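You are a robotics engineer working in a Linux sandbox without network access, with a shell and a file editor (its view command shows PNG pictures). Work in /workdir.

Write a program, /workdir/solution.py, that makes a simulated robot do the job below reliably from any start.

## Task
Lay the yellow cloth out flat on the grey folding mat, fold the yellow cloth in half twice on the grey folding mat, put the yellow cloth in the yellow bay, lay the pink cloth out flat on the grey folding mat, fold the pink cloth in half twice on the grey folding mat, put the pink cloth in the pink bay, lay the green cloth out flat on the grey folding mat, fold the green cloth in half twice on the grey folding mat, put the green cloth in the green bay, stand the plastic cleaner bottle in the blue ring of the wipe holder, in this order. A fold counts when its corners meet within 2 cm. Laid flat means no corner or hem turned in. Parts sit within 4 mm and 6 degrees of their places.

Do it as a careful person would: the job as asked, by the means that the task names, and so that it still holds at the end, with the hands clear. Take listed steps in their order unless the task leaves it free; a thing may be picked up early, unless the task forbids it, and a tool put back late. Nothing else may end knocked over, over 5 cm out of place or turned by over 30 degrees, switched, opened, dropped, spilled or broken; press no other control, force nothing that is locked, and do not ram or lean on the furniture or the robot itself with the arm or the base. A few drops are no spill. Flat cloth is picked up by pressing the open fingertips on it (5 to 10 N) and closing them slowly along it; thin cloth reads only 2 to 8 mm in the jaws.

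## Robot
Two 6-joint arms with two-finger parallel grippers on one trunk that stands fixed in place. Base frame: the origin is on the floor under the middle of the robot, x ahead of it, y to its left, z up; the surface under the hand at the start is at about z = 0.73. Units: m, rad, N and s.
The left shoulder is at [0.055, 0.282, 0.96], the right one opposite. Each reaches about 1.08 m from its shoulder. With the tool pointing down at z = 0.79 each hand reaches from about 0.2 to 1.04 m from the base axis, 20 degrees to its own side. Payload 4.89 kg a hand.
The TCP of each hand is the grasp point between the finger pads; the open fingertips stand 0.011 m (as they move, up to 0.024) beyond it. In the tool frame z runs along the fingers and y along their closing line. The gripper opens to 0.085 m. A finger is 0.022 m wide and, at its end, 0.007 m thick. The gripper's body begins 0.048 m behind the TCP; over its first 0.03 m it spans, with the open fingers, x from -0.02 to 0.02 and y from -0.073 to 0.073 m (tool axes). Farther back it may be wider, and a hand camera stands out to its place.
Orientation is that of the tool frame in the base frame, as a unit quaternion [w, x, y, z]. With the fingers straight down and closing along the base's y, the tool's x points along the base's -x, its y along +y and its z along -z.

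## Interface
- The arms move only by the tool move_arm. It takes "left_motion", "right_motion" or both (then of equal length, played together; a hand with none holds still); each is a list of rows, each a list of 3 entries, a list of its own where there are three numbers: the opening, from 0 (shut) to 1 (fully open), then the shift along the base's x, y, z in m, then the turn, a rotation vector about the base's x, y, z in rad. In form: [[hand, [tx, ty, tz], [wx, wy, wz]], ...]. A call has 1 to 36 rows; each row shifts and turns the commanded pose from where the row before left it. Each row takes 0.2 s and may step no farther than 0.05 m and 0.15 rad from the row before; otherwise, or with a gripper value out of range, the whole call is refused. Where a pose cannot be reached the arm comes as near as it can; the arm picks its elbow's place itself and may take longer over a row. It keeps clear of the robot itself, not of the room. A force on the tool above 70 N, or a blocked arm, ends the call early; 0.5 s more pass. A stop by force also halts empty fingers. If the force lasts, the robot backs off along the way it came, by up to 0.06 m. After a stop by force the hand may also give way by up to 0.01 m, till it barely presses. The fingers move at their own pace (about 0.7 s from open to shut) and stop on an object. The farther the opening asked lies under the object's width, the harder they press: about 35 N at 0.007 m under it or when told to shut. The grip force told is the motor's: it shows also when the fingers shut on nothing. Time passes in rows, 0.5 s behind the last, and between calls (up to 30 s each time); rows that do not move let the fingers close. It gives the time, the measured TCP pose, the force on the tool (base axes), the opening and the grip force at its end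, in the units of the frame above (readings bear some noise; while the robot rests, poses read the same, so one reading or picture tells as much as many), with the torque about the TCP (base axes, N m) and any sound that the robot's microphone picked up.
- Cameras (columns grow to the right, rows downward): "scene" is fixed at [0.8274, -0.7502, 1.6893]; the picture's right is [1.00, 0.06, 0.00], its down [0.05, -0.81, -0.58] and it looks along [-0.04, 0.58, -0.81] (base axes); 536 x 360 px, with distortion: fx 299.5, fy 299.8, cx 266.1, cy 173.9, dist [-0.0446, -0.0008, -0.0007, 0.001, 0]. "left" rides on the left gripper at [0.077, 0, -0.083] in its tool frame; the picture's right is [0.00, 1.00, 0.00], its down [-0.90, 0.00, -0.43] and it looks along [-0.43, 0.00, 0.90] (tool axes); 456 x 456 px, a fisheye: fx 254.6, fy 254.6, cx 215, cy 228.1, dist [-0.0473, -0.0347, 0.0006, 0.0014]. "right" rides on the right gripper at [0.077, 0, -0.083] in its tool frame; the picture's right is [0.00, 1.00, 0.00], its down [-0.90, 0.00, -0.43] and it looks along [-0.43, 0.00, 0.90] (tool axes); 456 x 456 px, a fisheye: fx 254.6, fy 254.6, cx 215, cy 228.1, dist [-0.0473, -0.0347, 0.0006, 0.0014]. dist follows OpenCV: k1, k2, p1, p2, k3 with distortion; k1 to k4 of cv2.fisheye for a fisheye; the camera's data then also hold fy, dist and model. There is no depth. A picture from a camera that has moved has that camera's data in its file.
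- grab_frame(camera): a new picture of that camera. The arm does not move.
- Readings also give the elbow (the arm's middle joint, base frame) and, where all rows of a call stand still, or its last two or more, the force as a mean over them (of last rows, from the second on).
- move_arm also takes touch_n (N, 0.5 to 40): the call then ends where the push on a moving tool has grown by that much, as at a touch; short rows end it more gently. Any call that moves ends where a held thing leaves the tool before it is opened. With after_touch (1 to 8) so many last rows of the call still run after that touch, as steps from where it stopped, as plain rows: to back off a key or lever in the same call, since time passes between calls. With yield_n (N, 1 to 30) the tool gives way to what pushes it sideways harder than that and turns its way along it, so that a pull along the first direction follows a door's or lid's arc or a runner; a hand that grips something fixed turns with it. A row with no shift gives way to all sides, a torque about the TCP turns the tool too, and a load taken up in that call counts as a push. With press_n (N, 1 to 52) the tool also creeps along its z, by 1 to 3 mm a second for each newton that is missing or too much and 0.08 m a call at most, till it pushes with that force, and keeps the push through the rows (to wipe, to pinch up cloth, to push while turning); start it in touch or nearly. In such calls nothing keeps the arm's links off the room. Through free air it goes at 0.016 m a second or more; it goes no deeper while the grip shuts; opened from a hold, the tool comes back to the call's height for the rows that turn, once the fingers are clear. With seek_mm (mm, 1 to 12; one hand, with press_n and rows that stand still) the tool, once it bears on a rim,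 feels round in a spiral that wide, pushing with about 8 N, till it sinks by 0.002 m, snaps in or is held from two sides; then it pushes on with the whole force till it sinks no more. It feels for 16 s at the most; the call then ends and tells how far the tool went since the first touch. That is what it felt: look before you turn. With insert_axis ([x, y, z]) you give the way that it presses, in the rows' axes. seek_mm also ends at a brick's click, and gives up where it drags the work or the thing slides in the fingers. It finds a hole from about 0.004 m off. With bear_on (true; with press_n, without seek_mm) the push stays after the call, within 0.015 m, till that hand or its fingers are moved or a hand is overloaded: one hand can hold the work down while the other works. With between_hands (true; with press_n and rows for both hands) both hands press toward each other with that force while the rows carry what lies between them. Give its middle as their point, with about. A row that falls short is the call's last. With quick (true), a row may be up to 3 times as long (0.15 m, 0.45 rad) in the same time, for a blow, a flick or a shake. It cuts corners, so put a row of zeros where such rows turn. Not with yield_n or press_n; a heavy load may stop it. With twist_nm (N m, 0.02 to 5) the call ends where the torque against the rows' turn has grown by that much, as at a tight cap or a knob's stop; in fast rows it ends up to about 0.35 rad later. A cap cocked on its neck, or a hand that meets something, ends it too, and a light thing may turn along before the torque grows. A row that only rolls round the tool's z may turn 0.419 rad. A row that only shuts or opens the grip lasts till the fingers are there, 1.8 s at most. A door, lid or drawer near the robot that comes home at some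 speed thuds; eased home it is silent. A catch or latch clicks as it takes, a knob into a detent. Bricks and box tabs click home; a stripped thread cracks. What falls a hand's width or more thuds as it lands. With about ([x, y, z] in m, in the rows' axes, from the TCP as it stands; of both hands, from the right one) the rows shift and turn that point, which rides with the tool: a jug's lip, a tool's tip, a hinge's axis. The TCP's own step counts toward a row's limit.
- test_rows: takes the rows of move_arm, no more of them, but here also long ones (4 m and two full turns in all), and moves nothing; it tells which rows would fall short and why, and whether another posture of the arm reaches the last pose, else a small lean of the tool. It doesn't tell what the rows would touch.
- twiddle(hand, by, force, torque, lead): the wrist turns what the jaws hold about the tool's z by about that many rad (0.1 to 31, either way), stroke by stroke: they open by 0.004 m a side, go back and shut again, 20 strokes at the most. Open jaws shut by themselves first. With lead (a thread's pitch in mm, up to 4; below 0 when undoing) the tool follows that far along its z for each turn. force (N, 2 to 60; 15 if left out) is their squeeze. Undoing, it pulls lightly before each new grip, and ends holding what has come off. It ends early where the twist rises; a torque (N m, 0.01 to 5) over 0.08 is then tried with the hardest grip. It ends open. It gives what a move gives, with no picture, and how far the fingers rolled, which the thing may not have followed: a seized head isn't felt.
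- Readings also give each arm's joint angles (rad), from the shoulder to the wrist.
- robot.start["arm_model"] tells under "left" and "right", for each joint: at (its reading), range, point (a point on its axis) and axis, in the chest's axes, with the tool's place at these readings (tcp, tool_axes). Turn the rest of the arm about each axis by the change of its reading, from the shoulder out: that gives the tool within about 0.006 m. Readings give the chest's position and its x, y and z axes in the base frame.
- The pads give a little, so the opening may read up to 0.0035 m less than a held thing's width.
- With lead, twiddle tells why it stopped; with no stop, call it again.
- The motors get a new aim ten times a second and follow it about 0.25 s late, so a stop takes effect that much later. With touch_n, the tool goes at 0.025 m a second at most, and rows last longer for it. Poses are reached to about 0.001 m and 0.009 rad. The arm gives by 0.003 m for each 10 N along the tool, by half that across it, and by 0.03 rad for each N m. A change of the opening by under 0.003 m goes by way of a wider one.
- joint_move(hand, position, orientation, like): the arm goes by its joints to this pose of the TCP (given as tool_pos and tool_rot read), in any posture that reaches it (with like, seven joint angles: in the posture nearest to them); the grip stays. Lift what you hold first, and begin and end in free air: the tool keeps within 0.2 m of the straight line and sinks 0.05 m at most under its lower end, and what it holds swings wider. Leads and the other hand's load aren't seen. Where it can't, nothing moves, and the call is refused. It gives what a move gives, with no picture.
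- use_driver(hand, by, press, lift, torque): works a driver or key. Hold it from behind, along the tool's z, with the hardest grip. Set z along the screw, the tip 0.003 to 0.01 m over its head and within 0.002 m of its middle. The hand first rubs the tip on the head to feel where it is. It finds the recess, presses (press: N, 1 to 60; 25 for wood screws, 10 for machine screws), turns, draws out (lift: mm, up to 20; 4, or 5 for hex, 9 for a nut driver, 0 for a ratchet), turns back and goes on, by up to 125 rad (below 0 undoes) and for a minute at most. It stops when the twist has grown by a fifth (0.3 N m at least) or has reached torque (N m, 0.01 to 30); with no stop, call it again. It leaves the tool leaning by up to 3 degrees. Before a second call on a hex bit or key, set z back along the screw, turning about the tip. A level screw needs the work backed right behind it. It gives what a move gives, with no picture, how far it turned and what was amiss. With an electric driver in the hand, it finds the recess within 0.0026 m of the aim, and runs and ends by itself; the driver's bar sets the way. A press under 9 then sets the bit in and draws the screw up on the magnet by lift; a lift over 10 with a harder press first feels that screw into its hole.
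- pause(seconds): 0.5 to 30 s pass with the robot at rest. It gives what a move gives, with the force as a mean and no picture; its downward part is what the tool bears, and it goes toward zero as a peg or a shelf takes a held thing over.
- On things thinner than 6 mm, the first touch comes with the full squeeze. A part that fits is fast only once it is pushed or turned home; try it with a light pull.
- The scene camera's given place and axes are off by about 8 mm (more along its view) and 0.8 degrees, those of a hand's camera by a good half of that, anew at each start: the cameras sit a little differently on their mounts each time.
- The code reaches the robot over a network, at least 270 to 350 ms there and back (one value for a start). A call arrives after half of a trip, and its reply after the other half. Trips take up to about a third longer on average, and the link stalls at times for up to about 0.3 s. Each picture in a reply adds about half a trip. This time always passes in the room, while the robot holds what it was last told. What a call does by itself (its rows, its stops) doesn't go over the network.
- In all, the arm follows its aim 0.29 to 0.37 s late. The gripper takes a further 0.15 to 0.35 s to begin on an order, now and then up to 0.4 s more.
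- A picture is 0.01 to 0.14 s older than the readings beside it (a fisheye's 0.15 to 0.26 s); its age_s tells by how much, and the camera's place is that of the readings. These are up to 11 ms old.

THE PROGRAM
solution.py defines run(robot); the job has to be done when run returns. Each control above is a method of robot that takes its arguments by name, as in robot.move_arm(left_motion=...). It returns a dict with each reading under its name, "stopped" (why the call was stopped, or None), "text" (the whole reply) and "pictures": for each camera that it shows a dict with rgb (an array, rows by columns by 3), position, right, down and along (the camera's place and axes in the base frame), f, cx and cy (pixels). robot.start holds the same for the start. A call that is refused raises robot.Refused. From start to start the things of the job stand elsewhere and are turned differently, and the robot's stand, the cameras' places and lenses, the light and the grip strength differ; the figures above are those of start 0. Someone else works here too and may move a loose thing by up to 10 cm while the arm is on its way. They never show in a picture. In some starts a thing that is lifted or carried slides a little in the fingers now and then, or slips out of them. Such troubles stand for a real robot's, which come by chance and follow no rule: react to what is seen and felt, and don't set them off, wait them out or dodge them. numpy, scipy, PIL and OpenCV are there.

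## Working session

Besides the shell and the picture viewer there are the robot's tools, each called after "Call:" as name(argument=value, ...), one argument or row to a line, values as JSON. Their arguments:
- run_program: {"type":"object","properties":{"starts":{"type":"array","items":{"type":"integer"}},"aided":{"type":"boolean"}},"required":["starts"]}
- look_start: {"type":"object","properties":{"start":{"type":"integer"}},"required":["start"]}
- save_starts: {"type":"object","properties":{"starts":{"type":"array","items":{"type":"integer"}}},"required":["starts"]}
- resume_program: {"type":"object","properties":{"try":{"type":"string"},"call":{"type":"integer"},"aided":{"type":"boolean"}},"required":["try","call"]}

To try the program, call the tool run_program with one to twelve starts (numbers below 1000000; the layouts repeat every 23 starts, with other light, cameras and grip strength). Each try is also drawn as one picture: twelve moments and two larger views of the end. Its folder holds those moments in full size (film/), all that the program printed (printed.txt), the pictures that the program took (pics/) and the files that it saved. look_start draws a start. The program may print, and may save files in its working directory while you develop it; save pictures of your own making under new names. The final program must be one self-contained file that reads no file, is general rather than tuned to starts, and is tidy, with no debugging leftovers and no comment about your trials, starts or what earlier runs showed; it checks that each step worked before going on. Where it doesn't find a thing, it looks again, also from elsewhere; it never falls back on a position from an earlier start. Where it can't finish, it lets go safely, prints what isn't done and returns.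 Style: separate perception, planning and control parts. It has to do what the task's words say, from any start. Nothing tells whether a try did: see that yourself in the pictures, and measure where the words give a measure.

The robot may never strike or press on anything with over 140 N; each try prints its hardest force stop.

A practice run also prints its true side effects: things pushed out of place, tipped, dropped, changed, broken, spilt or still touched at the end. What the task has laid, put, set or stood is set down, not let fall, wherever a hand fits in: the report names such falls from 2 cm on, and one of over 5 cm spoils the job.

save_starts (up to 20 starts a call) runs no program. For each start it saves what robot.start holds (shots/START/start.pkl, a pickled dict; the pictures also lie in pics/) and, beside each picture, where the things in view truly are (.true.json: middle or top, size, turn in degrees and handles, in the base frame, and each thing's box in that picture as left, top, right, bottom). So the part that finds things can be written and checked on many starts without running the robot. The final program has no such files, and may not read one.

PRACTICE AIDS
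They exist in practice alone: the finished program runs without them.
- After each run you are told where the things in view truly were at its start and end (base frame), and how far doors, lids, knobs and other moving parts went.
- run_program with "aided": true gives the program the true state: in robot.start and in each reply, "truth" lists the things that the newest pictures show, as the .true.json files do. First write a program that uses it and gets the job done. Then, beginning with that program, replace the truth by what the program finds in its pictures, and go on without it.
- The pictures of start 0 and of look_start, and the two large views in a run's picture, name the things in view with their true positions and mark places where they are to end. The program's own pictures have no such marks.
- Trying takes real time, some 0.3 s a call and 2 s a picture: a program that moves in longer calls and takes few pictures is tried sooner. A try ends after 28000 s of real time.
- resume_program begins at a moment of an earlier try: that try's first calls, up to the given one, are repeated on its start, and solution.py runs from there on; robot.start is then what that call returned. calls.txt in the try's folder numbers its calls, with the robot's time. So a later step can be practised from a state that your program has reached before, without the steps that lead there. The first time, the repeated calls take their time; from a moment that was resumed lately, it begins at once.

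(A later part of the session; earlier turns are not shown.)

```bash
cd /workdir; sed -n 380,709p src/3_planning.py
```

```text
    def spread(self, poses, option):
        """Two hands lift the cloth, pull it taut and lay it over the mat.

        A cloth that hangs square is draped: it is let go beyond the table's edge, where the pleats fall open.
        """
        ahead = heading(self.mat.yaw)
        plans = []
        for pair in (option.grips, option.grips[::-1]):
            line = pair[0].xy - pair[1].xy
            turn = abs(wrap(bearing(line) - self.mat.yaw - np.pi / 2))
            side = np.sign(cross(pair[0].facing + pair[1].facing, line))
            if turn < 1.95:
                plans.append((turn + side * option.square, pair, side))
        for _, pair, side in sorted(plans, key=lambda plan: plan[0]):
            width = norm(pair[0].xy - pair[1].xy)
            aside, stretch = max(width - CLOTH_SIDE, 0) / 2, max(option.span - width, 0)
            if option.square:
                grips = [replace(grip, facing=-side * grip.facing, parting=()) for grip in pair]
                end = self.mat.point(-self.brink - (0.01 if side < 0 else 0.022), aside)
                found = self.carry(poses, dict(zip(HANDS, grips)), end, -ahead, lay_track(0.21, 0.05), tilt=0.4, stretch=stretch)
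                option.kind += 'D' if side < 0 else 'V'  #DBG
            else:
                end = self.mat.point(0.07 * side - 0.012, aside)
                found = self.carry(poses, dict(zip(HANDS, pair)), end, side * ahead, lay_track(0.22, 0.045, 0.007), stretch=stretch)
            if found:
                return found
        return None

    def tow(self, poses, cloth):
        """Both hands slide a spread cloth by its far corners until it lies in the middle of the mat."""
        ahead, left = self.mat.normals()[:2]
        tips = [tip for tip in cloth.tips if self.inland(tip.xy) > 0.1]
        ends = [max(tips, key=lambda tip: tip.xy @ (ahead + SIDE[hand] * left), default=None) for hand in HANDS]
        if ends[0] is ends[1] or abs(norm(ends[0].xy - ends[1].xy) / CLOTH_SIDE - 1) > 0.12:
            return None
        along, width = unit(ends[0].xy - ends[1].xy), max(norm(ends[0].xy - ends[1].xy), CLOTH_SIDE) + 0.002
        gap, turn = 0.012, wrap(bearing(left) - bearing(along))
        back, inset = max(0.011, *(0.006 + 1.4 * norm(cloth.border_point(tip.xy) - tip.xy) for tip in ends)), 0.012
        grips = {hand: Grip(tip.xy + back * perp(along) - inset * SIDE[hand] * along, perp(along), ahead, LEVEL, gap)
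                 for hand, tip in zip(HANDS, ends)}
        goals = {hand: self.mat.point(CLOTH_SIDE / 2 - 0.012 - back, SIDE[hand] * (width / 2 - inset)) for hand in HANDS}
        found = self.slide(poses, grips, goals, turn, PRESS_FORCE,
                           Progress(held=[goal - CLOTH_SIDE * ahead for goal in goals.values()], towed=True))
        if found: log('chosen', 'TOW', {h: (np.round(g.xy, 3).tolist(), round(float(bearing(g.ridge)), 2)) for h, g in grips.items()})  #DBG
        return found

    def smooth(self, poses, cloth, progress):
        """One hand holds a nearly flat cloth down while the other strokes its worst corner or hem outward.

        The stroke runs along the weave, which doesn't stretch. It can't undo what lies tucked under the far hem.
        """
        depth, xy, normals = find_flaw(cloth)
        ahead = heading(self.mat.yaw)
        tried = any(norm(xy - before) < 0.04 for before in progress.stroked)
        if tried or depth > 0.04 or min(normal @ ahead for normal in normals) > 0.7:
            return None
        after = replace(progress, stroked=progress.stroked + [xy])
        out, *aside = sorted(normals, key=lambda normal: abs(normal @ ahead))
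        end = xy - 0.011 * sum(aside)
        stroke = Grip(end - ((1.4 if aside else 2) * depth + 0.016) * out, perp(out), out, LEVEL, 0.0)
        for lean, hand in product((0.0, 0.15, 0.3, 0.45), sorted(HANDS, key=lambda hand: -SIDE[hand] * out[1])):
            hold = Grip(end - 0.225 * out - 0.006 * sum(aside), out, out, LEVEL, 0.012, lean=lean * out)
            found = self.slide(poses, {hand: stroke, OTHER[hand]: hold}, {hand: end + 0.008 * out}, 0.0, STROKE_FORCE, after)
            if found:
                log('chosen', 'RUB%.0f' % (1000 * depth), {h: (np.round(g.xy, 3).tolist(), round(float(bearing(g.ridge)), 2)) for h, g in found.grips.items()})  #DBG
                return found
        return None

    def stretched(self, lay, top, taut):
        """The stages of a lay for hands that have parted from top to taut; it shifts clear of the holder."""
        apart = unit(top["left"].tip - top["right"].tip)
        before, after = ((poses["left"].tip - poses["right"].tip) @ apart for poses in (top, taut))
        gained = max(after - before - 0.004, 0)
        aside = (max(before + gained, CLOTH_SIDE) - max(before, CLOTH_SIDE)) / 2
        log('STRETCH', after, gained)  #DBG
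        return [{hand: reaching(hand, pose.tip + (SIDE[hand] * gained / 2 + aside) * apart, pose.yaw, pose.gap, pose.lean)
                 for hand, pose in stage.items()} for stage in lay]

    def flatten(self, poses, cloth, progress):
        """The most promising next go at a cloth that does not lie flat on the mat."""
        def rank(option):
            misses = sum(norm(grip.xy - xy) < 0.012 for grip in option.grips for xy in progress.missed)
            return option.score * 0.3 ** misses * np.exp(0.15 * self.random.standard_normal())

        draped = self.inland(cloth.outline).min() < 0.005 and cloth.area > 0.55 * CLOTH_SIDE ** 2
        found = self.tow(poses, cloth) if (draped or is_flat(cloth)) and not progress.towed else None
        if not found and cloth.area > 0.88 * CLOTH_SIDE ** 2 and self.mat.outside(cloth.outline).max() < 0.003:
            found = self.smooth(poses, cloth, progress)
        if found:
            return found
        cloth.tips = [tip for tip in cloth.tips if self.inland(tip.xy) > 0.012]
        options = sorted(flattening_options(cloth, progress.held), key=rank, reverse=True)
        log('options', [(o.kind, round(float(o.score), 2)) for o in options[:6]])  #DBG
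        for option in options:
            found = self.spread(poses, option) if len(option.grips) == 2 else self.trail(poses, option.grips[0], cloth)
            if found:
                log('chosen', option.kind + '%.2f' % option.score, {h: (np.round(g.xy, 3).tolist(), round(float(bearing(g.ridge)), 2)) for h, g in found.grips.items()})  #DBG
                return found
        return None

    # ------------------------------------------------------------ folding and putting away

    def first_fold(self, poses, cloth):
        """Both hands lift the cloth by its middle line and lay it down doubled, turned to suit the next fold."""
        quad = cloth.quad
        sides = {hand: np.argmax(SIDE[hand] * quad.normals @ perp(heading(self.mat.yaw))) for hand in HANDS}
        along = unit(quad.middles[sides["left"]] - quad.middles[sides["right"]])
        for slant, side in product((0.9, 0.7, -0.9, -0.7), (-1, 1)):
            facing, way = -side * perp(along), side * heading(self.mat.yaw + slant)
            grips = {hand: Grip(quad.middles[k] - 0.014 * SIDE[hand] * along - 0.002 * facing, along, facing,
                                -0.008 * SIDE[hand] * along, firm=True) for hand, k in sides.items()}
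            found = self.carry(poses, grips, self.mat.point(-0.012) + 0.045 * way, way, lay_track(0.11, 0.06, 0.005))
            if found:
                log('chosen', 'F1', {h: (np.round(g.xy, 3).tolist(), round(float(bearing(g.ridge)), 2)) for h, g in found.grips.items()})  #DBG
                return found
        return None

    def second_fold(self, poses, cloth, crease):
        """Both hands lift the doubled cloth by its middle line; its crease lies toward crease.

        They lean apart, so that the outer corners of the fingertips pinch right at the cloth's edges.
        """
        quad = cloth.quad
        first = np.argmax(quad.normals @ crease)
        along = unit(quad.middles[first] - quad.middles[first - 2])
        ends = [(cloth.border_point(quad.middles[first]) - 0.005 * along, along, {}),
                (cloth.border_point(quad.middles[first - 2]) + 0.004 * along, -along,
                 {"peel": OPT.get('peel', 0.022) * along, "least": 0.0027})]
        ends.sort(key=lambda end: -end[0][1])
        for lean, side, slant in product((0.3, 0.45), (-1, 1), (0.0, 0.4, -0.4)):
            way = side * heading(self.mat.yaw + slant)
            facing = perp(along) * np.sign(perp(along) @ way)
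            grips = {hand: Grip(xy - 0.011 * np.cos(lean) * out, out, facing, -0.002 * out, lean=-lean * out, firm=True, **more)
                     for hand, (xy, out, more) in zip(HANDS, ends)}
            found = self.carry(poses, grips, self.mat.point(-0.02) + 0.045 * way, way, lay_track(0.11, 0.06, 0.007))
            if found:
                log('chosen', 'F2', {h: (np.round(g.xy, 3).tolist(), round(float(bearing(g.ridge)), 2)) for h, g in found.grips.items()})  #DBG
                return found
        return None

    def stow(self, poses, cloth, progress, bay):
        """One hand lifts the folded cloth by its crease and lays it in its bay, its corners toward the robot.

        One finger holds the layers still while the other, on the mat, pushes the crease up against it.
        On letting go, the first finger strokes the top layer back.
        """
        side = np.argmax(cloth.quad.normals @ progress.crease)
        out = cloth.quad.normals[side]
        bite, lean = OPT.get('bite', 0.034), 0.06
        gap = bite + 0.007
        mode = OPT.get('rel', 'a')
        stroke, way_off = dict(a=(0.8 * bite, 0.008), i=(0.85 * bite, 0.008), b=(0.5 * bite, 0.02), d=(0.004, bite), P=(0.6 * bite, 0))[mode]
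        parting = [(-share * (stroke - way_off) / 2 * out, share * (stroke + way_off)) for share in (0.25, 0.4, 0.55, 0.7, 0.85, 1, 1, 1)]
        parting = () if mode == 'P' else parting
        end = OPT.get('aim', 0.062) - bite + stroke
        grip = Grip(cloth.quad.middles[side] + (gap / 2 - bite) * out, perp(out), out, -0.004 * out, gap, parting,
                    lean=-lean * out, drift=-gap / 2 * out, least=0.0026, firm=True)
        track = lay_track(0.1, 0.062, 0.005)
        if mode == 'i': track = [(end + 0.058, 0.15 - bite), (end + 0.02, 0.115 - bite), (0.025, 0.022), (0, 0.005)]
        for way in sorted(bay.normals(), key=lambda way: -way @ out):
            ahead = heading(self.mat.yaw)
            if way @ ahead > -0.7 and progress.laid(way).loose @ ahead < 0:
                found = self.carry(poses, {"right": grip}, bay.centre + end * way, way,
                                   [(track[0][0], 0.17), *track], bay.z, tilt=0.4 if mode == 'P' else -lean)
                if found:
                    log('chosen', 'ST', {h: (np.round(g.xy, 3).tolist(), round(float(bearing(g.ridge)), 2)) for h, g in found.grips.items()})  #DBG
                    return found
        return None

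    def corner_lookout(self, bay, loose):
        """The hands' poses for a close, slanted look at the corners of a cloth in its bay."""
        pose = reaching("right", at(bay.centre + CLOTH_SIDE / 4 * loose, bay.z + 0.095), bearing(-loose), OPEN, -0.4 * unit(loose))
        return {"left": self.park("left"), "right": pose}

    def next_go(self, poses, cloth, progress, bay):
        if progress.folds is None:
            return self.flatten(poses, cloth, progress)
        if progress.folds == 0:
            return self.first_fold(poses, cloth)
        if progress.folds == 1:
            return self.second_fold(poses, cloth, progress.crease)
        return self.stow(poses, cloth, progress, bay)

    # ------------------------------------------------------------ the bottle

    def bottle_pose(self, foot, gap, lean):
        """The right hand round the body of an upright bottle whose foot is at this point."""
        yaw = arm_heading("right", foot) + 0.03
        return Pose(foot + BOTTLE_GRIP * UP, yaw, gap, lean * heading(yaw))

    def bottle_track(self, foot, ring):
        """Where the bottle's foot goes on its way over the ring: low round the holder, if that way is free."""
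        ahead, over = heading(self.mat.yaw), at(ring.centre, ring.top + 0.018)
        beyond = max(bay.centre @ ahead + bay.side / 2 for bay in self.bays.values()) + HOLDER_WALL + BOTTLE_WIDTH / 2 + 0.014
        beside = ring.centre + 0.06 * unit(foot[:2] - ring.centre)
        low = [foot[:2], foot[:2] + max(beyond - foot[:2] @ ahead, 0) * ahead, beside + (beyond - beside @ ahead) * ahead]
        line = np.vstack([np.linspace(a, b, 12) for a, b in zip(low, low[1:])])
        if self.off_holder(line).min() < HOLDER_WALL + BOTTLE_WIDTH / 2 + 0.003:
            low = low[:1]
        return [at(xy, foot[2] + 0.008) for xy in low] + [at(low[-1], over[2]), over]

    def bottle_lean(self, foot):
        """The least lean with which the right hand reaches the bottle and can lift it, or None."""
        for lean in np.arange(0.75, 1.2, 0.025):
            if all(spare_reach("right", self.bottle_pose(foot + rise * UP, OPEN, lean)) > 0.003 for rise in (0, 0.04)):
                return lean
        return None


@dataclass
class Option:
    """A way to take hold of a cloth: one grip to trail it by, or two to spread it by."""
    score: float
    grips: list
    span: float = 0.0       # up to which two hands may part
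    square: bool = False    # whether the cloth will hang from two neighbouring corners at its full width
    kind: str = ''  #DBG


def stroking(stroke):
    """Letting go of a pleat while the fingers slide this far."""
    return [(LEVEL, 0.012), (0.4 * stroke, PINCH_GAP + 0.004), (stroke, PINCH_GAP + 0.004)]


def corner_grip(tip, facing):
    """A pleat along the line that halves a corner."""
    out = tip.outward
    return Grip(tip.xy - 0.021 * out, out, facing, -0.009 * out, parting=stroking(0.014 * out))


def hem_grip(xy, out, facing):
    """A pleat across a hem, just inside it."""
    return Grip(xy - 0.011 * out, out, facing, -0.008 * out, parting=stroking(0.008 * out))


def peg_grip(xy, front, aside):
    """A pleat along the front hem, right at its end: the cloth then hangs at its full width, as if pegged out."""
    return Grip(xy - (PINCH_GAP / 2 + 0.012) * front - 0.011 * aside, aside, front, -0.005 * (front + aside),
                parting=stroking(0.045 * front + 0.003 * aside))


def corner_beliefs(cloth, held):
    """Each tip with the belief (0..1) that it is one of the cloth's four corners."""
    def hung(points):
        """How far points lie from the line between the held ones."""
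        line = np.linspace(held[0], held[-1], 20)
        return norm(points[..., None, :] - line).min(-1)

    for tip in cloth.tips:
        pleated = 0.45 * bell(tip.angle - 0.8, 0.35) * min(tip.straight / 0.025, 1)
        # Only a corner gets this far from the rest of the cloth, and a corner hangs lowest.
        far_out = 0.7 * np.clip((norm(cloth.outline - tip.xy).max() / CLOTH_SIDE - 1.1) / 0.15, 0, 1)
        lowest = 0.45 * bell(hung(cloth.outline).max() - hung(tip.xy), 0.012) if held else 0.0
        belief = 1 - (1 - max(tip.cornerness, pleated, 0.04)) * (1 - max(far_out, lowest) * (tip.angle < 2.1))
        yield belief * (1.0 if cloth.room(tip.xy - 0.02 * tip.outward) > 0.04 else 0.1), tip


def front_of(cloth, a, b):
    """Across the line between two points, away from the cloth's middle."""
    normal = perp(unit(a - b))
    return normal * (1 if normal @ (a - cloth.centre) > 0 else -1)


def pair_option(cloth, a, b, belief):
    """Spreading the cloth by two tips, taken for the ends of one hem."""
    distance, along, front = norm(a.xy - b.xy), unit(a.xy - b.xy), front_of(cloth, a.xy, b.xy)
    border = cloth.border(a.xy, b.xy)
    bulge = (cloth.outline[border] - a.xy) @ front
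    score = (belief * (0.25 + 0.75 * bell(max(bulge.max(), 0), 0.03)) * (0.4 + 0.6 * bell(distance - CLOTH_SIDE, 0.04))
             * (0.6 + 0.4 * np.mean(cloth.shade[border] < 0.12)))
    grips, pegs = [], 0
    for tip, aside in ((a, along), (b, -along)):
        hem, flank = sorted(tip.legs, key=lambda leg: leg @ aside)
        if abs(tip.angle - np.pi / 2) < 0.35 and tip.straight > 0.02 and hem @ aside < -0.5 and flank @ front < 0:
            own_front = unit(-flank + np.sign(perp(hem) @ -flank) * perp(hem))
            grips.append(peg_grip(tip.xy, own_front, perp(own_front) * np.sign(perp(own_front) @ -hem)))
            pegs += 1
        else:
            grips.append(corner_grip(tip, turned(tip.outward, np.pi / 4 * np.sign(cross(aside, front)))))
    taut = distance > 0.98 * CLOTH_SIDE and np.abs(bulge).max() < 0.006
    deep = ((a.xy - cloth.outline) @ front).max() > 0.62 * CLOTH_SIDE
    return Option(score, grips, 0.0 if taut else 1.36 * CLOTH_SIDE, pegs == 2 and deep and cloth.area > 0.6 * CLOTH_SIDE ** 2,
                  kind='P%d_' % pegs,  #DBG
                  )


def kite_options(cloth, head, tail, belief):
    """Spreading a drawn-out cloth by one end and by a hem near the other, which lets a free corner hang lowest."""
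    for way in (1, -1):
        run = cloth.run(tail, way)
        length = norm(run[-1] - run[0])
        if length > 0.045:
            i = max(min(len(run) - 24, 150), 35)
            out = -way * perp(unit(run[min(i + 9, len(run) - 1)] - run[i - 9]))
            along = unit(head.xy - run[i])
            front = perp(along) * np.sign(perp(along) @ out)
            yield Option(0.5 * belief * (0.4 + 0.6 * bell(tail.angle - np.pi / 2, 0.4)) * min(0.3 + length / 0.14, 1.2),
                         [corner_grip(head, front), hem_grip(run[i], out, front)], 1.36 * CLOTH_SIDE,
                         kind='K',  #DBG
                         )


def flattening_options(cloth, held):
    cover = cloth.area / CLOTH_SIDE ** 2
    crumpled = np.clip((0.7 - cover) / 0.2, 0.1, 1)
    corners = list(corner_beliefs(cloth, held))
    for belief, tip in corners:
        again = any(norm(tip.xy - xy) < 0.05 for xy in held)
        yield Option((0.02 + 0.13 * belief) * crumpled * (0.3 if again else 1), [corner_grip(tip, -tip.outward)],
                     kind='T',  #DBG
                     )
    for angle in (0.0, np.pi / 2, 0.8, -0.8):
        yield Option(0.002, [Grip(cloth.centre, heading(angle), heading(angle), 0.01 * heading(angle))],
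                     kind='C',  #DBG
                     )
    for (belief_a, a), (belief_b, b) in combinations(corners, 2):
        distance, belief = norm(a.xy - b.xy) / CLOTH_SIDE, np.sqrt(belief_a * belief_b)
        if 0.72 < distance < 1.1:
            fresh = sum(all(norm(tip.xy - xy) > 0.06 for xy in held) for tip in (a, b))
            yield pair_option(cloth, a, b, belief * (0.6 + cover) * (0.3, 0.75, 1.0)[fresh])
        elif distance > 1.12:
            yield from kite_options(cloth, a, b, belief * crumpled)
            yield from kite_options(cloth, b, a, belief * crumpled)
        # Held by a corner and by any far point, the cloth lets a neighbour of that corner hang lowest.
        if distance > 0.55 and not all(any(norm(tip.xy - xy) < 0.05 for xy in held) for tip in (a, b)):
            front = front_of(cloth, a.xy, b.xy)
            yield Option((0.17 * max(belief_a, belief_b) + 0.1 * belief) * min(distance + 0.1, 1) * crumpled,
                         [corner_grip(a, front), corner_grip(b, front)], 1.36 * CLOTH_SIDE,
                         kind='S',  #DBG
                         )
```

```bash
cd /workdir; cat src/4_control.py
```

```text
# ======================================================================================
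# Control
# ======================================================================================

TROUBLE = ("its limit", "left the tool", "blocked")     # words in the robot's reasons for a stop
GOES, BOTTLE_GOES = 85, 6       # at each cloth and at the bottle, before giving up


class Setback(Exception):
    """A step did not work out."""


class Arms:
    """Plays stages on the robot and keeps track of the commanded poses."""

    def __init__(self, robot):
        self.robot = robot
        self.reading = robot.start
        self.mounts = {camera: np.zeros(6) for camera in (*HANDS, "scene")}
        self.poses = {hand: Pose.measured(self.reading[hand + "_tool_pos"], self.reading[hand + "_tool_rot"], OPEN, 0.0)
                      for hand in HANDS}
        self.n = 0; self.t0 = time.time(); self.tag = ''  #DBG

    def gap(self, hand):
        return self.reading[hand + "_finger_gap"]

    def measured(self, hand):
        pose = self.poses[hand]
        return Pose.measured(self.reading[hand + "_tool_pos"], self.reading[hand + "_tool_rot"], pose.gap, pose.yaw)

    def move(self, *stages, hands=HANDS, settle=False, stride=0.045, **options):
        """Returns whether a touch or search that was asked for ended the move; any other early end is a setback."""
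        track = [self.poses, *steps(self.poses, [*stages, *[{}] * (2 * settle)], stride)]
        for first in range(0, len(track) - 1, 36):
            part = track[first:first + 37]
            rows = {hand + "_motion": [self.row(a[hand], b[hand]) for a, b in zip(part, part[1:])] for hand in hands}
            try:
                self.reading = self.robot.move_arm(**rows, **options)
            except self.robot.Refused as refusal:
                raise Setback(f"a move was refused: {refusal}") from refusal
            self.poses = dict(part[-1])
            stopped = self.reading["stopped"]
            r = self.reading  #DBG
            log('t', r['time_s'], 'real', int(time.time() - self.t0), 'rows', len(part) - 1, options, [l[:150] for l in r['text'].split('\n') if not l.startswith(('left_', 'right_', 'chest', 'time_s', 'left joints', 'right joints', 'truth'))])  #DBG
            for h in hands: log('    ', h, r[h + '_tool_pos'], 'err', np.round(1000 * (np.array(r[h + '_tool_pos']) - self.poses[h].pos), 1), 'yaw %.2f lean %.2f' % (self.poses[h].yaw, norm(self.poses[h].lean)), 'F', r[h + '_ft_force'], 'gap', r[h + '_finger_gap'], r[h + '_finger_force'])  #DBG
            astray = any(norm(self.measured(hand).pos - self.poses[hand].pos) > 0.02 for hand in hands)
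            at_rest = settle and first + 37 >= len(track)
            if stopped or astray or at_rest or "press_n" in options:
                for hand in hands:
                    give = 0.0003 * max(self.reading[hand + "_ft_force"][2], 0) * ("press_n" in options)
                    self.poses[hand] = self.measured(hand).moved(-give * UP)
            if stopped and options.keys() & {"touch_n", "seek_mm"} and not any(word in stopped for word in TROUBLE):
                return True
            if stopped or (astray and "press_n" not in options):
                raise Setback(stopped or "a hand fell short of its goal")
        return False

    @staticmethod
    def row(a, b):
        turn = cv2.Rodrigues(b.axes @ a.axes.T)[0].ravel()
        return [float(min(b.gap / OPEN, 1)), (b.pos - a.pos).tolist(), turn.tolist()]

    def look(self, camera):
        picture = self.robot.grab_frame(camera=camera)["pictures"][camera]
        self.n += 1; log('look', self.n, camera, self.tag)  #DBG
        pickle.dump({'pic': picture, 'mount': self.mounts[camera]}, open('f%03d_%s_%s.pkl' % (self.n, camera, self.tag), 'wb'))  #DBG
        return View(camera, picture, self.mounts[camera])


class Job:
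    """The steps of the job, each checked before the next."""

    def __init__(self, robot):
        self.arms = Arms(robot)
        self.plan = Planner()
        self.ring = None

    # ------------------------------------------------------------ moving and looking

    def go(self, goal, first=()):
        """Takes the stages in first, then a free way to the goal, and comes to rest."""
        poses = self.arms.poses
        for stage in first:
            poses = {**poses, **stage}
        route = self.plan.route(poses, goal)
        if route is None:
            if first:
                self.arms.move(*first)
            raise Setback("there is no free way for the hands")
        self.arms.move(*first, *route, settle=True)

    def views_from(self, goal, cameras=HANDS):
        if any(norm(pose.pos - self.arms.poses[hand].pos) + abs(pose.yaw - self.arms.poses[hand].yaw) > 0.03
               for hand, pose in goal.items()):
            self.go(goal)
        return [self.arms.look(camera) for camera in cameras]

    def views_of(self, xy, hand=None):
        hand, goals = self.plan.viewpoints(xy, hand)
        goals.sort(key=lambda goal: norm(goal[hand].pos - self.arms.poses[hand].pos))
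        return [self.views_from(goal, [hand])[0] for goal in goals]

    def search(self, finder, views, what):
        """What finder makes of the views at hand, else of views from further places over the table."""
        found = finder(views)
        for ahead, left in ((0.75, 0.15), (0.92, 0.15), (0.75, 0.33), (0.92, 0.42), (0.7, 0.55)):
            if found is None:
                goal = {hand: self.plan.lookout(hand, [ahead, min(left * SIDE[hand], 0.36)], height=0.28) for hand in HANDS}
                found = finder(self.views_from(goal, (*HANDS, "scene")))
        if found is None:
            raise Setback(f"the {what} is not to be seen")
        return found

    def survey(self):
        """Finds the mat, the bays and the ring, and calibrates the hand cameras on the mat's edges."""
        def first(finder):
            return lambda views: next((found for found in map(finder, views) if found is not None), None)

        self.arms.tag = 'cal'  #DBG
        plan, scene = self.plan, self.arms.look("scene")
        plan.mat = self.search(first(find_mat), [scene], "mat")
        views = [view for goal in plan.calibration_poses() for view in self.views_from(goal)]
        plan.mat, mounts = calibrate(views, first(find_mat)(views) or plan.mat)
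        self.arms.mounts.update(mounts)
        plan.brink = find_brink(views, plan.mat)
        log('mat', plan.mat, mounts, plan.brink)  #DBG
        for colour in CLOTHS:
            plan.bays[colour] = self.search(first(lambda view: find_bay(view, colour)), views + [scene], colour + " bay")
        self.arms.tag = 'bays'  #DBG
        holder = np.mean([bay.centre for bay in plan.bays.values()], axis=0)
        close = self.views_of(holder + [0.05, 0])
        for colour, bay in plan.bays.items():
            nearest_first = sorted(close, key=lambda view: norm(view.place[:2] - bay.centre))
            plan.bays[colour] = first(lambda view: find_bay(view, colour))(nearest_first) or bay
        self.ring = self.search(lambda seen: find_ring(seen, holder), close, "blue ring")
        plan.cap = find_cap(views + close + [scene])
        log('bays', plan.bays, 'cap', plan.cap, self.ring)  #DBG

    def see(self, colour):
        """The cloth of this colour as it lies now."""
        plan = self.plan
        views = self.views_from(plan.watch())
        cap = find_cap(views)
        plan.cap = plan.cap if cap is None else cap
        spot = self.search(lambda seen: spot_cloth(seen, colour, plan.bays[colour]), views, colour + " cloth")
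        if plan.mat.outside(spot) > 0.0:
            views = self.views_of(spot)
        cloth = find_cloth(views, colour, Grid(spot, 0.25, 0.001), plan.mat.z, plan.bays)
        if cloth is None:
            raise Setback(f"the {colour} cloth is not where it was spotted")
        q = cloth.quad  #DBG
        log('SEE', self.arms.tag, 'area %.4f' % cloth.area, 'centre', q.centre, 'sides', q.sides, 'gaps', q.gaps, 'stray', q.stray, 'skew', q.skew, 'yaw', wrap(bearing(q.normals[0]), np.pi / 2))  #DBG
        return cloth

    # ------------------------------------------------------------ handling cloth

    def nest(self, hand, targets, shift):
        """Readies two loose layers for one pinch, which by itself takes only the top one; returns the pose for it.

        The fingertips slide the top layer back, raise a ridge in the one under it and slide the top one over that.
        """
        arms, pose, lifted, narrow = self.arms, targets[hand], 0.016 * UP, 0.022
        start = pose.moved(at(0.0055 * unit(shift), 0))
        arms.move({hand: start}, {}, {}, {}, {hand: start.moved(at(shift, 0))}, {}, hands=list(targets), stride=0.004, press_n=OPT.get('pf', PRESS_FORCE))
        arms.move({hand: arms.poses[hand].moved(lifted / 2)}, {hand: pose.moved(lifted / 2)}, {hand: pose}, hands=[hand], settle=True)
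        self.peek(hand)  #DBG
        arms.move({hand: pose}, {}, {}, {hand: pose.moved(gap=0.012)}, hands=[hand], press_n=PRESS_FORCE)
        behind = start.moved(at(shift, 0), narrow)
        arms.move({hand: arms.poses[hand].moved(lifted / 4)}, {hand: pose.moved(lifted, narrow)}, {},
                  {hand: behind.moved(lifted)}, {hand: behind}, hands=[hand], settle=True)
        self.peek(hand)  #DBG
        arms.move({}, {}, {}, {hand: start.moved(gap=narrow)}, {}, hands=[hand], stride=0.004, press_n=6)
        self.peek(hand)  #DBG
        return replace(start, pos=at(start.pos, arms.poses[hand].pos[2]), gap=narrow)

    def peek(self, hand):  #DBG
        if OPT.get('peek'): tag = self.arms.tag; self.arms.tag = 'p' + tag; self.arms.look(hand); self.arms.tag = tag  #DBG

    def closeup(self, xy):  #DBG
        tag = self.arms.tag; self.arms.tag = 'c' + tag  #DBG
        self.views_from({'right': self.plan.lookout('right', xy + [0.06, 0], height=0.09), 'left': self.plan.park('left')}, ['right']); self.arms.tag = tag  #DBG

    def shut(self, targets, grips):
        """Presses the open fingertips on the cloth, shuts them, and eases off so that they grip in full."""
        arms, hands = self.arms, list(targets)
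        closing = [{hand: pose.moved(gap=0.0) for hand, pose in targets.items()}]
        if any(grips[hand].drift is not None for hand in hands):
            closing = [{hand: pose.moved(at(share * grips[hand].drift, 0), (1 - share) * pose.gap)
                        for hand, pose in targets.items()} for share in np.linspace(0, 1, 9)[1:]] + [{}, {}]
        arms.move(targets, {}, {}, *closing, hands=hands, press_n=PRESS_FORCE)
        arms.move({hand: arms.measured(hand).moved(0.0005 * UP) for hand in hands}, {}, hands=hands)
        weak = [hand for hand in hands if arms.reading[hand + "_finger_force"] < 15
                and arms.gap(hand) > (0.0013 if grips[hand].firm else 0.005)]
        if weak:
            eased = {hand: arms.poses[hand].moved(0.0012 * UP) for hand in weak}
            arms.move(eased, {hand: pose.moved(gap=arms.gap(hand) + 0.004) for hand, pose in eased.items()}, eased, {}, hands=weak)

    def tip_pleats(self, grips):
        """A pleat with a flat top props the fingers apart; taken again a little aside, it tips over."""
        arms = self.arms
        for aside in (0.004, -0.008):
            propped = {hand: arms.poses[hand] for hand, grip in grips.items() if grip.firm and arms.gap(hand) > 0.008}
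            if propped:
                log('PROPPED', {h: arms.gap(h) for h in propped})  #DBG
                opened = {hand: pose.moved(0.002 * UP, 0.024) for hand, pose in propped.items()}
                arms.move(opened, {}, hands=list(propped))
                self.shut({hand: pose.moved(aside * pose.axes[:, 1]) for hand, pose in opened.items()},
                          {hand: replace(grips[hand], drift=None) for hand in propped})

    def pinch(self, handling):
        """Pinches the cloth at each grip; a miss is tried again further in."""
        arms, grips = self.arms, handling.grips
        arms.move(*handling.approach, settle=True)
        targets = handling.approach[-1]
        for _ in range(2):
            nested = {hand: self.nest(hand, targets, grips[hand].peel) for hand in targets if grips[hand].peel is not None}
            self.shut({**targets, **nested}, grips)
            self.tip_pleats(grips)
            targets = {hand: pose.moved(at(grips[hand].inward, 0), pose.gap + 0.004)
                       for hand, pose in targets.items() if arms.gap(hand) < grips[hand].least}
            log('PINCH', {h: arms.gap(h) for h in grips})  #DBG
            if not targets:
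                return
            opened = {hand: arms.poses[hand].moved(0.002 * UP, 0.02) for hand in targets}
            arms.move(opened, {}, {hand: pose.moved(0.012 * UP) for hand, pose in opened.items()},
                      {hand: pose.moved(0.012 * UP) for hand, pose in targets.items()}, {}, targets, hands=list(targets))
        raise Setback("the fingers did not get hold of the cloth")

    def handle(self, handling, colour):
        """Pinches the cloth up, lays it down, lets go and returns where the fingers left it."""
        plan, arms, hands = self.plan, self.arms, list(handling.grips)
        self.pinch(handling)
        stride = OPT.get('stride', 0.035) if any(grip.firm for grip in handling.grips.values()) else 0.045
        arms.move(*handling.lift, hands=hands, stride=stride)
        lay = handling.lay
        if handling.stretch > 0:
            top = dict(arms.poses)
            apart = unit(top["left"].tip - top["right"].tip) * handling.stretch / 2
            arms.move({hand: top[hand].moved(SIDE[hand] * apart) for hand in HANDS}, touch_n=2.0)
            lay = plan.stretched(lay, top, arms.poses)
        if OPT.get('peek'): tag = arms.tag; arms.tag = 'p' + tag; [arms.look(h) for h in hands]; arms.tag = tag  #DBG
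        if any(arms.gap(hand) < 0.001 for hand in hands):
            raise Setback("the cloth slipped out")
        arms.move(*lay, hands=hands, stride=stride)
        held = [pose.tip[:2] for pose in lay[-1].values()]
        if plan.inland(held[0]) < 0:
            cover = cover_behind(arms.look("scene"), colour, plan.mat.point(-plan.brink))
            log('COVER', cover)  #DBG
            if cover < 0.5:
                raise Setback("the cloth might slide off the table")
        self.release(hands, handling.parting)
        return held

    def slide(self, slide):
        """Presses the fingertips on the cloth, slides them and lifts them off again."""
        arms = self.arms
        arms.move(*slide.approach, settle=True)
        arms.move({}, {}, {}, {}, slide.goal, {}, stride=0.012 if len(slide.goal) == 2 else 0.007, press_n=slide.force)
        self.go(self.plan.watch(), [{hand: pose.moved(rise * UP) for hand, pose in arms.poses.items()} for rise in (0.008, 0.03)])

    def release(self, hands, parting=()):
        """Lets go, pressing on the cloth through the steps of a parting, and brings the hands back over the mat."""
        arms, stages = self.arms, []
        held = {hand: arms.poses[hand] for hand in hands}
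        if parting:
            opening = [{hand: held[hand].moved(at(shift, 0) + (tip_length(0) - tip_length(gap)) * held[hand].axis, gap)
                        for hand, shift, gap in step} for step in parting]
            arms.move({}, {}, {}, *opening, hands=hands, stride=0.008, press_n=PARTING_FORCE)
        else:
            stages = [{hand: pose.moved(0.002 * UP, arms.gap(hand) + 0.014) for hand, pose in held.items()}, {}, {}, {}]
        poses = {**arms.poses, **(stages[0] if stages else {})}
        back = {hand: poses[hand].moved(-0.03 * poses[hand].axis) for hand in hands}
        up = {hand: reaching(hand, pose.tip + 0.06 * UP, pose.yaw, pose.gap, pose.lean) for hand, pose in back.items()}
        self.go(self.plan.watch(), [*stages, back, up])

    def recover(self):
        """After a setback: clears the hands; what they hold aloft or over the table's edge is laid on the mat."""
        plan, arms = self.plan, self.arms
        inland = {hand: plan.inland(pose.tip[:2]) for hand, pose in arms.poses.items()}
        holding = [hand for hand, pose in arms.poses.items() if pose.gap == 0 and arms.gap(hand) > 0.001
                   and (pose.tip[2] > TABLE_Z + 0.04 or inland[hand] < 0.02)]
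        free = {hand: arms.poses[hand].moved(gap=0.03) for hand in HANDS if hand not in holding}
        raised = {}
        for hand, pose in {**arms.poses, **free}.items():
            xy = pose.tip[:2] + (hand in holding) * max(0.12 - inland[hand], 0) * heading(plan.mat.yaw)
            raised[hand] = reaching(hand, at(xy, max(pose.tip[2], TABLE_Z + 0.15)), pose.yaw, pose.gap, pose.lean)
        arms.move(free, {}, {}, raised)
        if holding:
            hand = max(holding, key=arms.gap)
            other, (end, way) = OTHER[hand], list(plan.lanes())[4 + (hand == "right")]
            lane = [{hand: reaching(hand, at(end - back * way, plan.mat.z + height), arms.poses[hand].yaw, 0.0)}
                    for back, height in lay_track(0.3, 0.02, 0.012)]
            self.go({other: plan.park(other), **lane[0]}, [{other: arms.poses[other].moved(gap=0.03)}, {}, {}])
            arms.move(*lane[1:], hands=[hand])
            self.release([hand])

    def folds_of(self, cloth, progress):
        """How often the cloth is neatly folded on the mat, given how it was before the last go; else None."""
        if self.plan.mat.outside(cloth.quad.corners).max() > 0.003:
            return None
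        if is_flat(cloth):
            return 0
        if progress.folds == 0 and is_halved(cloth):
            return 1
        if progress.folds == 1 and is_quartered(cloth, progress.crease, progress.loose):
            return 2
        return None

    def put_away(self, colour):
        """Lays a cloth flat, folds it twice and stows it; after a step that fails it lays it flat anew."""
        plan, arms, bay = self.plan, self.arms, self.plan.bays[colour]
        progress, upset = Progress(), False
        for _ in range(GOES):
            self.count = getattr(self, 'count', -1) + 1; arms.tag = '%s%d' % (colour[0], self.count); OPT.get('vary', lambda: 0)()  #DBG
            go = None
            try:
                if upset:
                    self.recover()
                    upset = False
                cloth = self.see(colour)
                if progress.folds == 1: self.closeup(cloth.quad.centre)  #DBG
                progress.folds = self.folds_of(cloth, progress)
                log('FOLDS', progress.folds); OPT['peek'] = progress.folds in (1, ); OPT['folds'] = progress.folds; OPT.get('cap', lambda f: 0)(progress.folds)  #DBG
                go = plan.next_go(arms.poses, cloth, progress, bay)
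                if go is None:
                    raise Setback("no grip on the cloth can be reached")
                if isinstance(go, Slide):
                    self.slide(go)
                    progress = go.after
                else:
                    progress = progress.after(go, self.handle(go, colour))
                if progress.folds == 2: arms.tag = 'bay' + arms.tag; self.closeup(bay.centre); arms.tag = 'o' + arms.tag; log('LOOSE', arms.tag, progress.loose); self.views_from(plan.corner_lookout(bay, progress.loose), ['right']); arms.tag = arms.tag[1:]  #DBG
                if progress.folds == 2 and is_stowed(self.views_of(bay.centre), colour, bay):
                    return
            except Setback as setback:  #DBG
                log('SETBACK', setback)  #DBG
#FINAL            except Setback:
                tried = [grip.xy for grip in go.grips.values()] if go else []
                progress, upset = Progress(held=progress.held, missed=progress.missed + tried), True
        raise Setback(f"the {colour} cloth would not lie as it should")

    # ------------------------------------------------------------ the bottle

    def see_cap(self, views=()):
        """The middle of the bottle's cap, from close by."""
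        plan = self.plan
        if plan.cap is not None:
            views = self.views_of(plan.cap[:2] - [0.15, 0], "right")
        rough = self.search(find_cap, views, "bottle")
        if plan.cap is None or norm(rough - plan.cap) > 0.06:
            plan.cap = rough
            close = find_cap(self.views_of(rough[:2] - [0.15, 0], "right"))
            rough = rough if close is None else close
        plan.cap = rough
        log('CAP', rough)  #DBG
        return rough

    def grasp_bottle(self, cap):
        """Takes the upright bottle by its body; returns where its foot is and the hand's lean."""
        plan, arms = self.plan, self.arms
        foot = at(cap, cap[2] - CAP_HEIGHT if cap[2] - CAP_HEIGHT > TABLE_Z + 0.012 else TABLE_Z)
        lean = plan.bottle_lean(foot)
        if lean is None:
            raise Setback("the bottle is out of reach")
        grasp = plan.bottle_pose(foot, OPEN, lean)
        if not shows_cap(self.views_from({"right": grasp.moved(-0.1 * grasp.axis)}, ["right"])[0], cap):
            raise Setback("the bottle is not where it was")
        arms.move({"right": grasp}, hands=["right"], stride=0.02, settle=True)
        arms.move({"right": grasp.moved(gap=0.0)}, hands=["right"], settle=True)
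        if abs(arms.gap("right") - BOTTLE_WIDTH) > 0.008:
            raise Setback("the fingers missed the bottle")
        return foot, lean

    def seat_bottle(self, foot, lean):
        """Carries the held bottle over the ring and feels it in; if it won't go in, back to where it stood."""
        plan, arms = self.plan, self.arms

        def foot_height():
            return arms.measured("right").pos[2] - BOTTLE_GRIP - HOLDER_FLOOR_Z

        track = [{"right": plan.bottle_pose(point, 0.0, lean)} for point in plan.bottle_track(foot, self.ring)]
        arms.move(*track, hands=["right"], stride=0.03, settle=True)
        arms.look('right')  #DBG
        self.lower_bottle()
        log('FOOT', foot_height())  #DBG
        if foot_height() > 0.015:
            arms.move({}, {}, hands=["right"], press_n=10, seek_mm=8, insert_axis=[0, 0, -1])
            log('FOOT', foot_height())  #DBG
        if foot_height() > 0.022:
            arms.move(*track[::-1], hands=["right"], stride=0.03, settle=True)
            raise Setback("the bottle does not go into the ring")
        self.free_bottle()
        plan.cap = at(self.ring.centre, HOLDER_FLOOR_Z + CAP_HEIGHT)

    def lower_bottle(self):
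        """Lowers the held bottle until it stands on something."""
        pose = self.arms.poses["right"]
        self.arms.move({"right": replace(pose, pos=at(pose.pos, TABLE_Z + BOTTLE_GRIP - 0.005))},
                       hands=["right"], stride=0.004, touch_n=4.0)

    def free_bottle(self):
        pose = self.arms.poses["right"].moved(gap=OPEN)
        self.arms.move({"right": pose}, {}, {"right": pose.moved(-0.12 * pose.axis)}, hands=["right"], stride=0.02)

    def stand_bottle(self):
        """Stands the bottle in its ring and looks whether it is there."""
        arms = self.arms
        arms.tag = 'bottle'  #DBG
        for _ in range(BOTTLE_GOES):
            try:
                cap = self.see_cap()
                if norm(cap[:2] - self.ring.centre) < 0.01 and abs(cap[2] - CAP_HEIGHT - HOLDER_FLOOR_Z) < 0.012:
                    return
                if cap[2] < TABLE_Z + 0.09: raise Setback('lying')  #DBG
                self.seat_bottle(*self.grasp_bottle(cap))
            except Setback as setback:  #DBG
                log('SETBACK', setback)  #DBG
#FINAL            except Setback:
                if arms.poses["right"].gap == 0 and arms.gap("right") > BOTTLE_WIDTH / 2:
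                    self.lower_bottle()
                self.free_bottle()
        raise Setback("the bottle would not stand in its ring")

    def let_go(self):
        """Leaves the hands empty and away from the work, as far as the robot still can."""
        with suppress(Setback):
            self.recover()
        with suppress(Setback):
            self.go({hand: self.plan.park(hand) for hand in HANDS})


def run(robot):
    job = Job(robot)
    todo = [f"the {colour} cloth is not folded and in its bay" for colour in CLOTHS] + ["the bottle is not in its ring"]
    try:
        job.survey()
        for colour in CLOTHS:
            job.put_away(colour)
            todo.pop(0)
        job.stand_bottle()
        print("All three cloths lie folded in their bays, and the bottle stands in its ring.")
    except Setback as setback:
        job.let_go()
        print(f"Stopped, as {setback}. Not done: {'; '.join(todo)}.")
```

```bash
cd /workdir; cat dev/x14.py; echo ------; cat dev/x17.py; echo -----; cat dev/lib.py; echo ----; cat dev/f3.py; ls runs; ls dev
```

```text
_job = run
def run(robot):
    k = int(round(robot.start['pictures']['scene']['f'] * 100))
    rng = np.random.default_rng(k + 3); t0 = time.time()
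    def vary():
        hem = str(rng.choice(['L', 'L', 'L2', 'M']))
        OPT.update(hem=hem, slow=0.035, rub=float(rng.choice([3.0, 7.0])), drift=float(rng.choice([0, 0.007])), narrow=float(rng.choice([0.016, 0.022])),
                   **(dict(peel=0.013, leanh=0.1, leanc=0.5) if hem == 'M' else dict(peel=0.018, leanh=0.3, leanc=0.3)))
        log('MODE', {k: v for k, v in OPT.items() if not callable(v)})
    def cap(folds):
        if time.time() - t0 > 1800 and folds is None: raise KeyboardInterrupt
    OPT.update(vary=vary, cap=cap)
    try: _job(robot)
    except KeyboardInterrupt: print('time cap')
------

def shots(job, xy, kind):
    arms, plan, tag = job.arms, job.plan, job.arms.tag
    for pre, yaw, height in (('c', 0.0, 0.09), ('l', 0.0, 0.045), ('m', -1.3, 0.05)):
        arms.tag = pre + kind + tag
        pose = plan.lookout('right', xy + (0.06 if pre == 'c' else 0.05) * heading(yaw), yaw, height)
        try: job.views_from({'right': pose, 'left': plan.park('left')}, ['right'])
        except Setback: log('no view', pre)
    arms.tag = tag

_job, _folds = run, Job.folds_of
def run(robot):
    k = int(round(robot.start['pictures']['scene']['f'] * 100))
    rng = np.random.default_rng(k + 3); t0 = time.time(); order = []
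    colour = CLOTHS[k % 3]; other = 'pink' if colour == 'green' else 'green'
    def vary():
        OPT.update(pf=float(rng.choice([6.0, 9.0])), stride=0.035)
        log('MODE', {k: v for k, v in OPT.items() if not callable(v)})
    def cap(folds):
        if time.time() - t0 > 2700 and folds is None: raise KeyboardInterrupt
    def folds_of(job, cloth, progress):
        folds = _folds(job, cloth, progress)
        if folds != 2: return folds
        arms, plan = job.arms, job.plan
        base, bay = arms.tag, plan.bays[other]; OPT['peek'] = False
        log('LOOSE', base, progress.crease, progress.loose, cloth.quad.centre); shots(job, cloth.quad.centre, 'mat')
        for n in range(1, 8):
            if time.time() - t0 > 3300: raise KeyboardInterrupt
            if not order: order.extend(rng.permutation(10))
            j = order.pop(); arms.tag = '%sx%d' % (base, n)
            OPT.update(rel='aibdP'[j % 5], bite=(0.034, 0.046)[j // 5], stride=float(rng.choice([0.035, 0.018])), aim=0.06)
            log('MODE', {k: v for k, v in OPT.items() if not callable(v)})
            go = plan.stow(arms.poses, cloth, progress, bay)
            if go is None and n > 1:
                c, way = cloth.quad.centre, progress.crease
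                shift = bay.centre - 0.004 * way - c
                s = plan.slide(arms.poses, {'right': Grip(c, way, way, LEVEL, 0.06)}, {'right': c + shift}, 0.0, 5, None)
                if s:
                    log('NUDGE', shift); arms.move(*s.approach, settle=True)
                    arms.move({}, {}, {}, s.goal, {}, {}, hands=['right'], stride=0.005, press_n=5)
                    arms.move(*[{'right': arms.poses['right'].moved(r * UP)} for r in (0.008, 0.05)], hands=['right'], settle=True)
                    shots(job, bay.centre, 'nudge')
                    seen = find_cloth(job.views_of(bay.centre), colour, Grid(bay.centre, 0.15, 0.001), bay.z, plan.bays)
                    cloth.__dict__.update(seen.__dict__)
                    go = plan.stow(arms.poses, cloth, progress, bay)
            if go is None: log('no practice plan'); break
            log('PRACTICE', arms.tag)
            job.pinch(go)
            arms.move(*go.lift, *go.lay, hands=['right'], stride=OPT['stride'])
            watch = plan.watch; plan.watch = lambda: {'right': plan.lookout('right', bay.centre + [0.06, 0], 0.0, 0.09), 'left': plan.park('left')}
            try: job.release(['right'], go.parting)
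            finally: plan.watch = watch
            new = progress.laid(go.way); progress.crease, progress.loose = new.crease, new.loose
            log('LOOSE', arms.tag, progress.crease, progress.loose, bay.centre); shots(job, bay.centre, 'bay')
            seen = find_cloth(job.views_of(bay.centre), colour, Grid(bay.centre, 0.15, 0.001), bay.z, plan.bays)
            if seen is None: break
            cloth.__dict__.update(seen.__dict__)
            log('INBAY', arms.tag, cloth.area / 0.128 ** 2, (cloth.outline - bay.centre).dot(go.way).max(), (cloth.outline - bay.centre).dot(go.way).min(), is_quartered(cloth, progress.crease, progress.loose))
            if not 0.85 < cloth.area / 0.128 ** 2 < 1.17: break
        arms.tag = base; OPT['stride'] = 0.035
        cloth.__dict__.update(job.see(colour).__dict__)
        return None
    Job.folds_of = folds_of
    OPT.update(vary=vary, cap=cap)
    job = Job(robot); log('COLOUR', colour)
    try:
        job.survey(); job.put_away(colour)
    except KeyboardInterrupt: print('time cap')
    except Setback as s: print(s)
-----
import sys,glob,os,re
sys.path.insert(0,'/workdir/dev'); from montage import montage
os.chdir('/tmp')
exec(''.join(open(f).read() for f in sorted(glob.glob('/workdir/src/[1-3]_*.py'))))
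def log(*a): pass
MAT=Square(np.array([0.795,-0.055]),0,0.33,0.733); HOLD=[Square(np.array(c),0,0.166,0.735) for c in ([0.903,-0.335],[0.725,-0.335],[0.725,-0.513])]
def load(f):
    d=pickle.load(open(f,'rb')); return View(os.path.basename(f).split('_')[1],d['pic'],d['mount'])
def files(run,k,tag='*'): return sorted(glob.glob(f'/workdir/runs/{run}_start{k}/f[0-9]*_{tag}.pkl'))
def logtext(run,k): return open(f'/workdir/runs/{run}_start{k}/log.txt').read()
def ortho(v,D,z=0.734): return np.ascontiguousarray(D.warp(v,z).astype(np.uint8)[...,::-1])
def save(ims,cols,lab): cv2.imwrite('/workdir/view/m.png',montage(ims,cols,lab))
----
"""python3 dev/f3.py RUN S lo hi [mode]: second folds: peeks (peel, ridge, unpeel), hanging, result, bay"""
exec(open('/workdir/dev/lib.py').read())
run=sys.argv[1]; S=int(sys.argv[2]); lo,hi=int(sys.argv[3]),int(sys.argv[4]); sel=sys.argv[5] if len(sys.argv)>5 else '.'; ims=[];lab=[]; rows=[]
Z=np.zeros((S,S,3),np.uint8)
def sharp(g,a=1.2): g=g.astype(np.float32); return np.clip(g+a*(g-cv2.GaussianBlur(g,(0,0),5)),0,255).astype(np.uint8)
def top(k,tag,c,h,z=0.737):
    F=files(run,k,tag)
    return sharp(ortho(load(F[-1]),Grid(c,h,2*h/S),z)) if F else Z
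for d in sorted(glob.glob(f'/workdir/runs/{run}_start*'),key=lambda d:int(d.split('start')[-1])):
    k=d.split('start')[-1]; B=re.split(r'\n(?=MODE)',logtext(run,k))
    for i,b in enumerate(B):
        if 'chosen F2' not in b or i+1>=len(B): continue
        tag=re.search(r'SEE (\w+)',b).group(1); m=re.search(r'SEE (\w+) area \S+ centre (\[.*?\])',B[i+1]); M=eval(b.split('\n')[0][5:])
        if not m: continue
        ok=bool(re.search('FOLDS 2|PRACTICE|no practice',B[i+1]))
        if sel=='bad' and ok or sel=='ok' and not ok: continue
        gaps=' '.join('/'.join('%.1f'%(1000*g) for g in eval(x).values()) for x in re.findall(r'PINCH (.*)',b))
        Ln=b[b.rindex('PINCH'):].splitlines() if 'PINCH' in b else []
        lift='/'.join('%.1f'%(1000*float(l.split()[-2])) for l in Ln[2:4] if ' gap ' in l)
        rows.append((M.get('hem'),k,tag,M,ok,gaps,lift,m,'SETBACK' in b))
rows.sort(key=lambda r:r[0])
for hem,k,tag,M,ok,gaps,lift,m,x in rows[lo:hi]:
    P=files(run,k,'p'+tag); n=len(P); hang=[f for f in P[-2:] if 'left' in f] if any('right' in f for f in P) else []; P=P[:-2] if hang else P
    for j in range(3):
        ims.append(cv2.resize(sharp(load(P[j]).rgb[150:330,125:305,::-1]),(S,S),interpolation=cv2.INTER_CUBIC) if j<len(P) else Z); lab.append([f"{k} {tag} {M.get('peel')}",gaps,lift][j])
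    ims.append(cv2.resize(load(hang[0]).rgb[106:406,65:365,::-1],(S,S),interpolation=cv2.INTER_CUBIC) if hang else Z); lab.append('')
    ims.append(top(k,'c'+m.group(1),np.array(eval(m.group(2))),0.09) if not x else Z); lab.append('OK' if ok else 'X' if x else 'no')
    
print(len(rows)); save(ims,10,lab)
003_start0
004_start0
004_start1
004_start2
004_start3
004_start4
004_start6
005_start0
005_start1
005_start10
005_start11
005_start2
005_start3
005_start4
005_start5
005_start6
005_start7
005_start8
005_start9
006_start0
006_start1
006_start10
006_start11
006_start15
006_start2
006_start3
006_start4
006_start5
006_start6
006_start7
006_start8
007_start5
008_start0
008_start1
008_start10
008_start11
008_start2
008_start3
008_start4
008_start5
008_start6
008_start7
008_start8
008_start9
009_start0
009_start1
009_start10
009_start11
009_start2
009_start3
009_start4
009_start5
009_start6
009_start7
009_start8
009_start9
010_start0
010_start1
010_start10
010_start11
010_start2
010_start3
010_start4
010_start5
010_start6
010_start7
010_start8
010_start9
011_start0
011_start1
011_start10
011_start11
011_start2
011_start3
011_start4
011_start5
011_start6
011_start7
011_start8
011_start9
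012_start11
012_start12
012_start13
012_start14
012_start15
012_start16
012_start17
012_start18
012_start19
012_start20
012_start21
012_start22
013_start23
013_start24
013_start25
013_start26
013_start27
013_start28
013_start29
013_start30
013_start31
013_start32
013_start33
013_start34
014_start35
014_start36
014_start37
014_start38
014_start39
014_start40
014_start41
014_start42
014_start43
014_start44
014_start45
014_start46
015_start47
015_start48
015_start49
015_start50
015_start51
015_start52
015_start53
015_start54
015_start55
015_start56
015_start57
015_start58
016_start59
016_start60
016_start61
016_start62
016_start63
016_start64
016_start65
016_start66
016_start67
016_start68
016_start69
016_start70
017_start71
017_start72
017_start73
017_start74
017_start75
017_start76
017_start77
017_start78
017_start79
017_start80
017_start81
017_start82
acts.py
ba.py
base.py
build.py
cal.py
cb.py
cz.py
e1.py
e2.py
e3.py
e4.py
ears.py
ed.py
f2.py
f3.py
fm.py
folds.py
guard.py
lib.py
lib0.py
mock.py
montage.py
nf.py
nf2.py
ob.py
pa.py
pinches.py
pr.py
ps.py
pstat.py
pv.py
q.py
raw.py
rb.py
rb2.py
replan.py
seq.py
show.py
sl.py
st.py
t1.py
t2.py
t3.py
t_cal.py
t_f2.py
t_flat.py
t_hold.py
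t_rub.py
t_tips.py
teth.py
tw.py
x10.py
x11.py
x12.py
x13.py
x14.py
x15.py
x16.py
x17.py
x8.py
x9.py
xbuild.sh
xcommon.py
zoom.py
```

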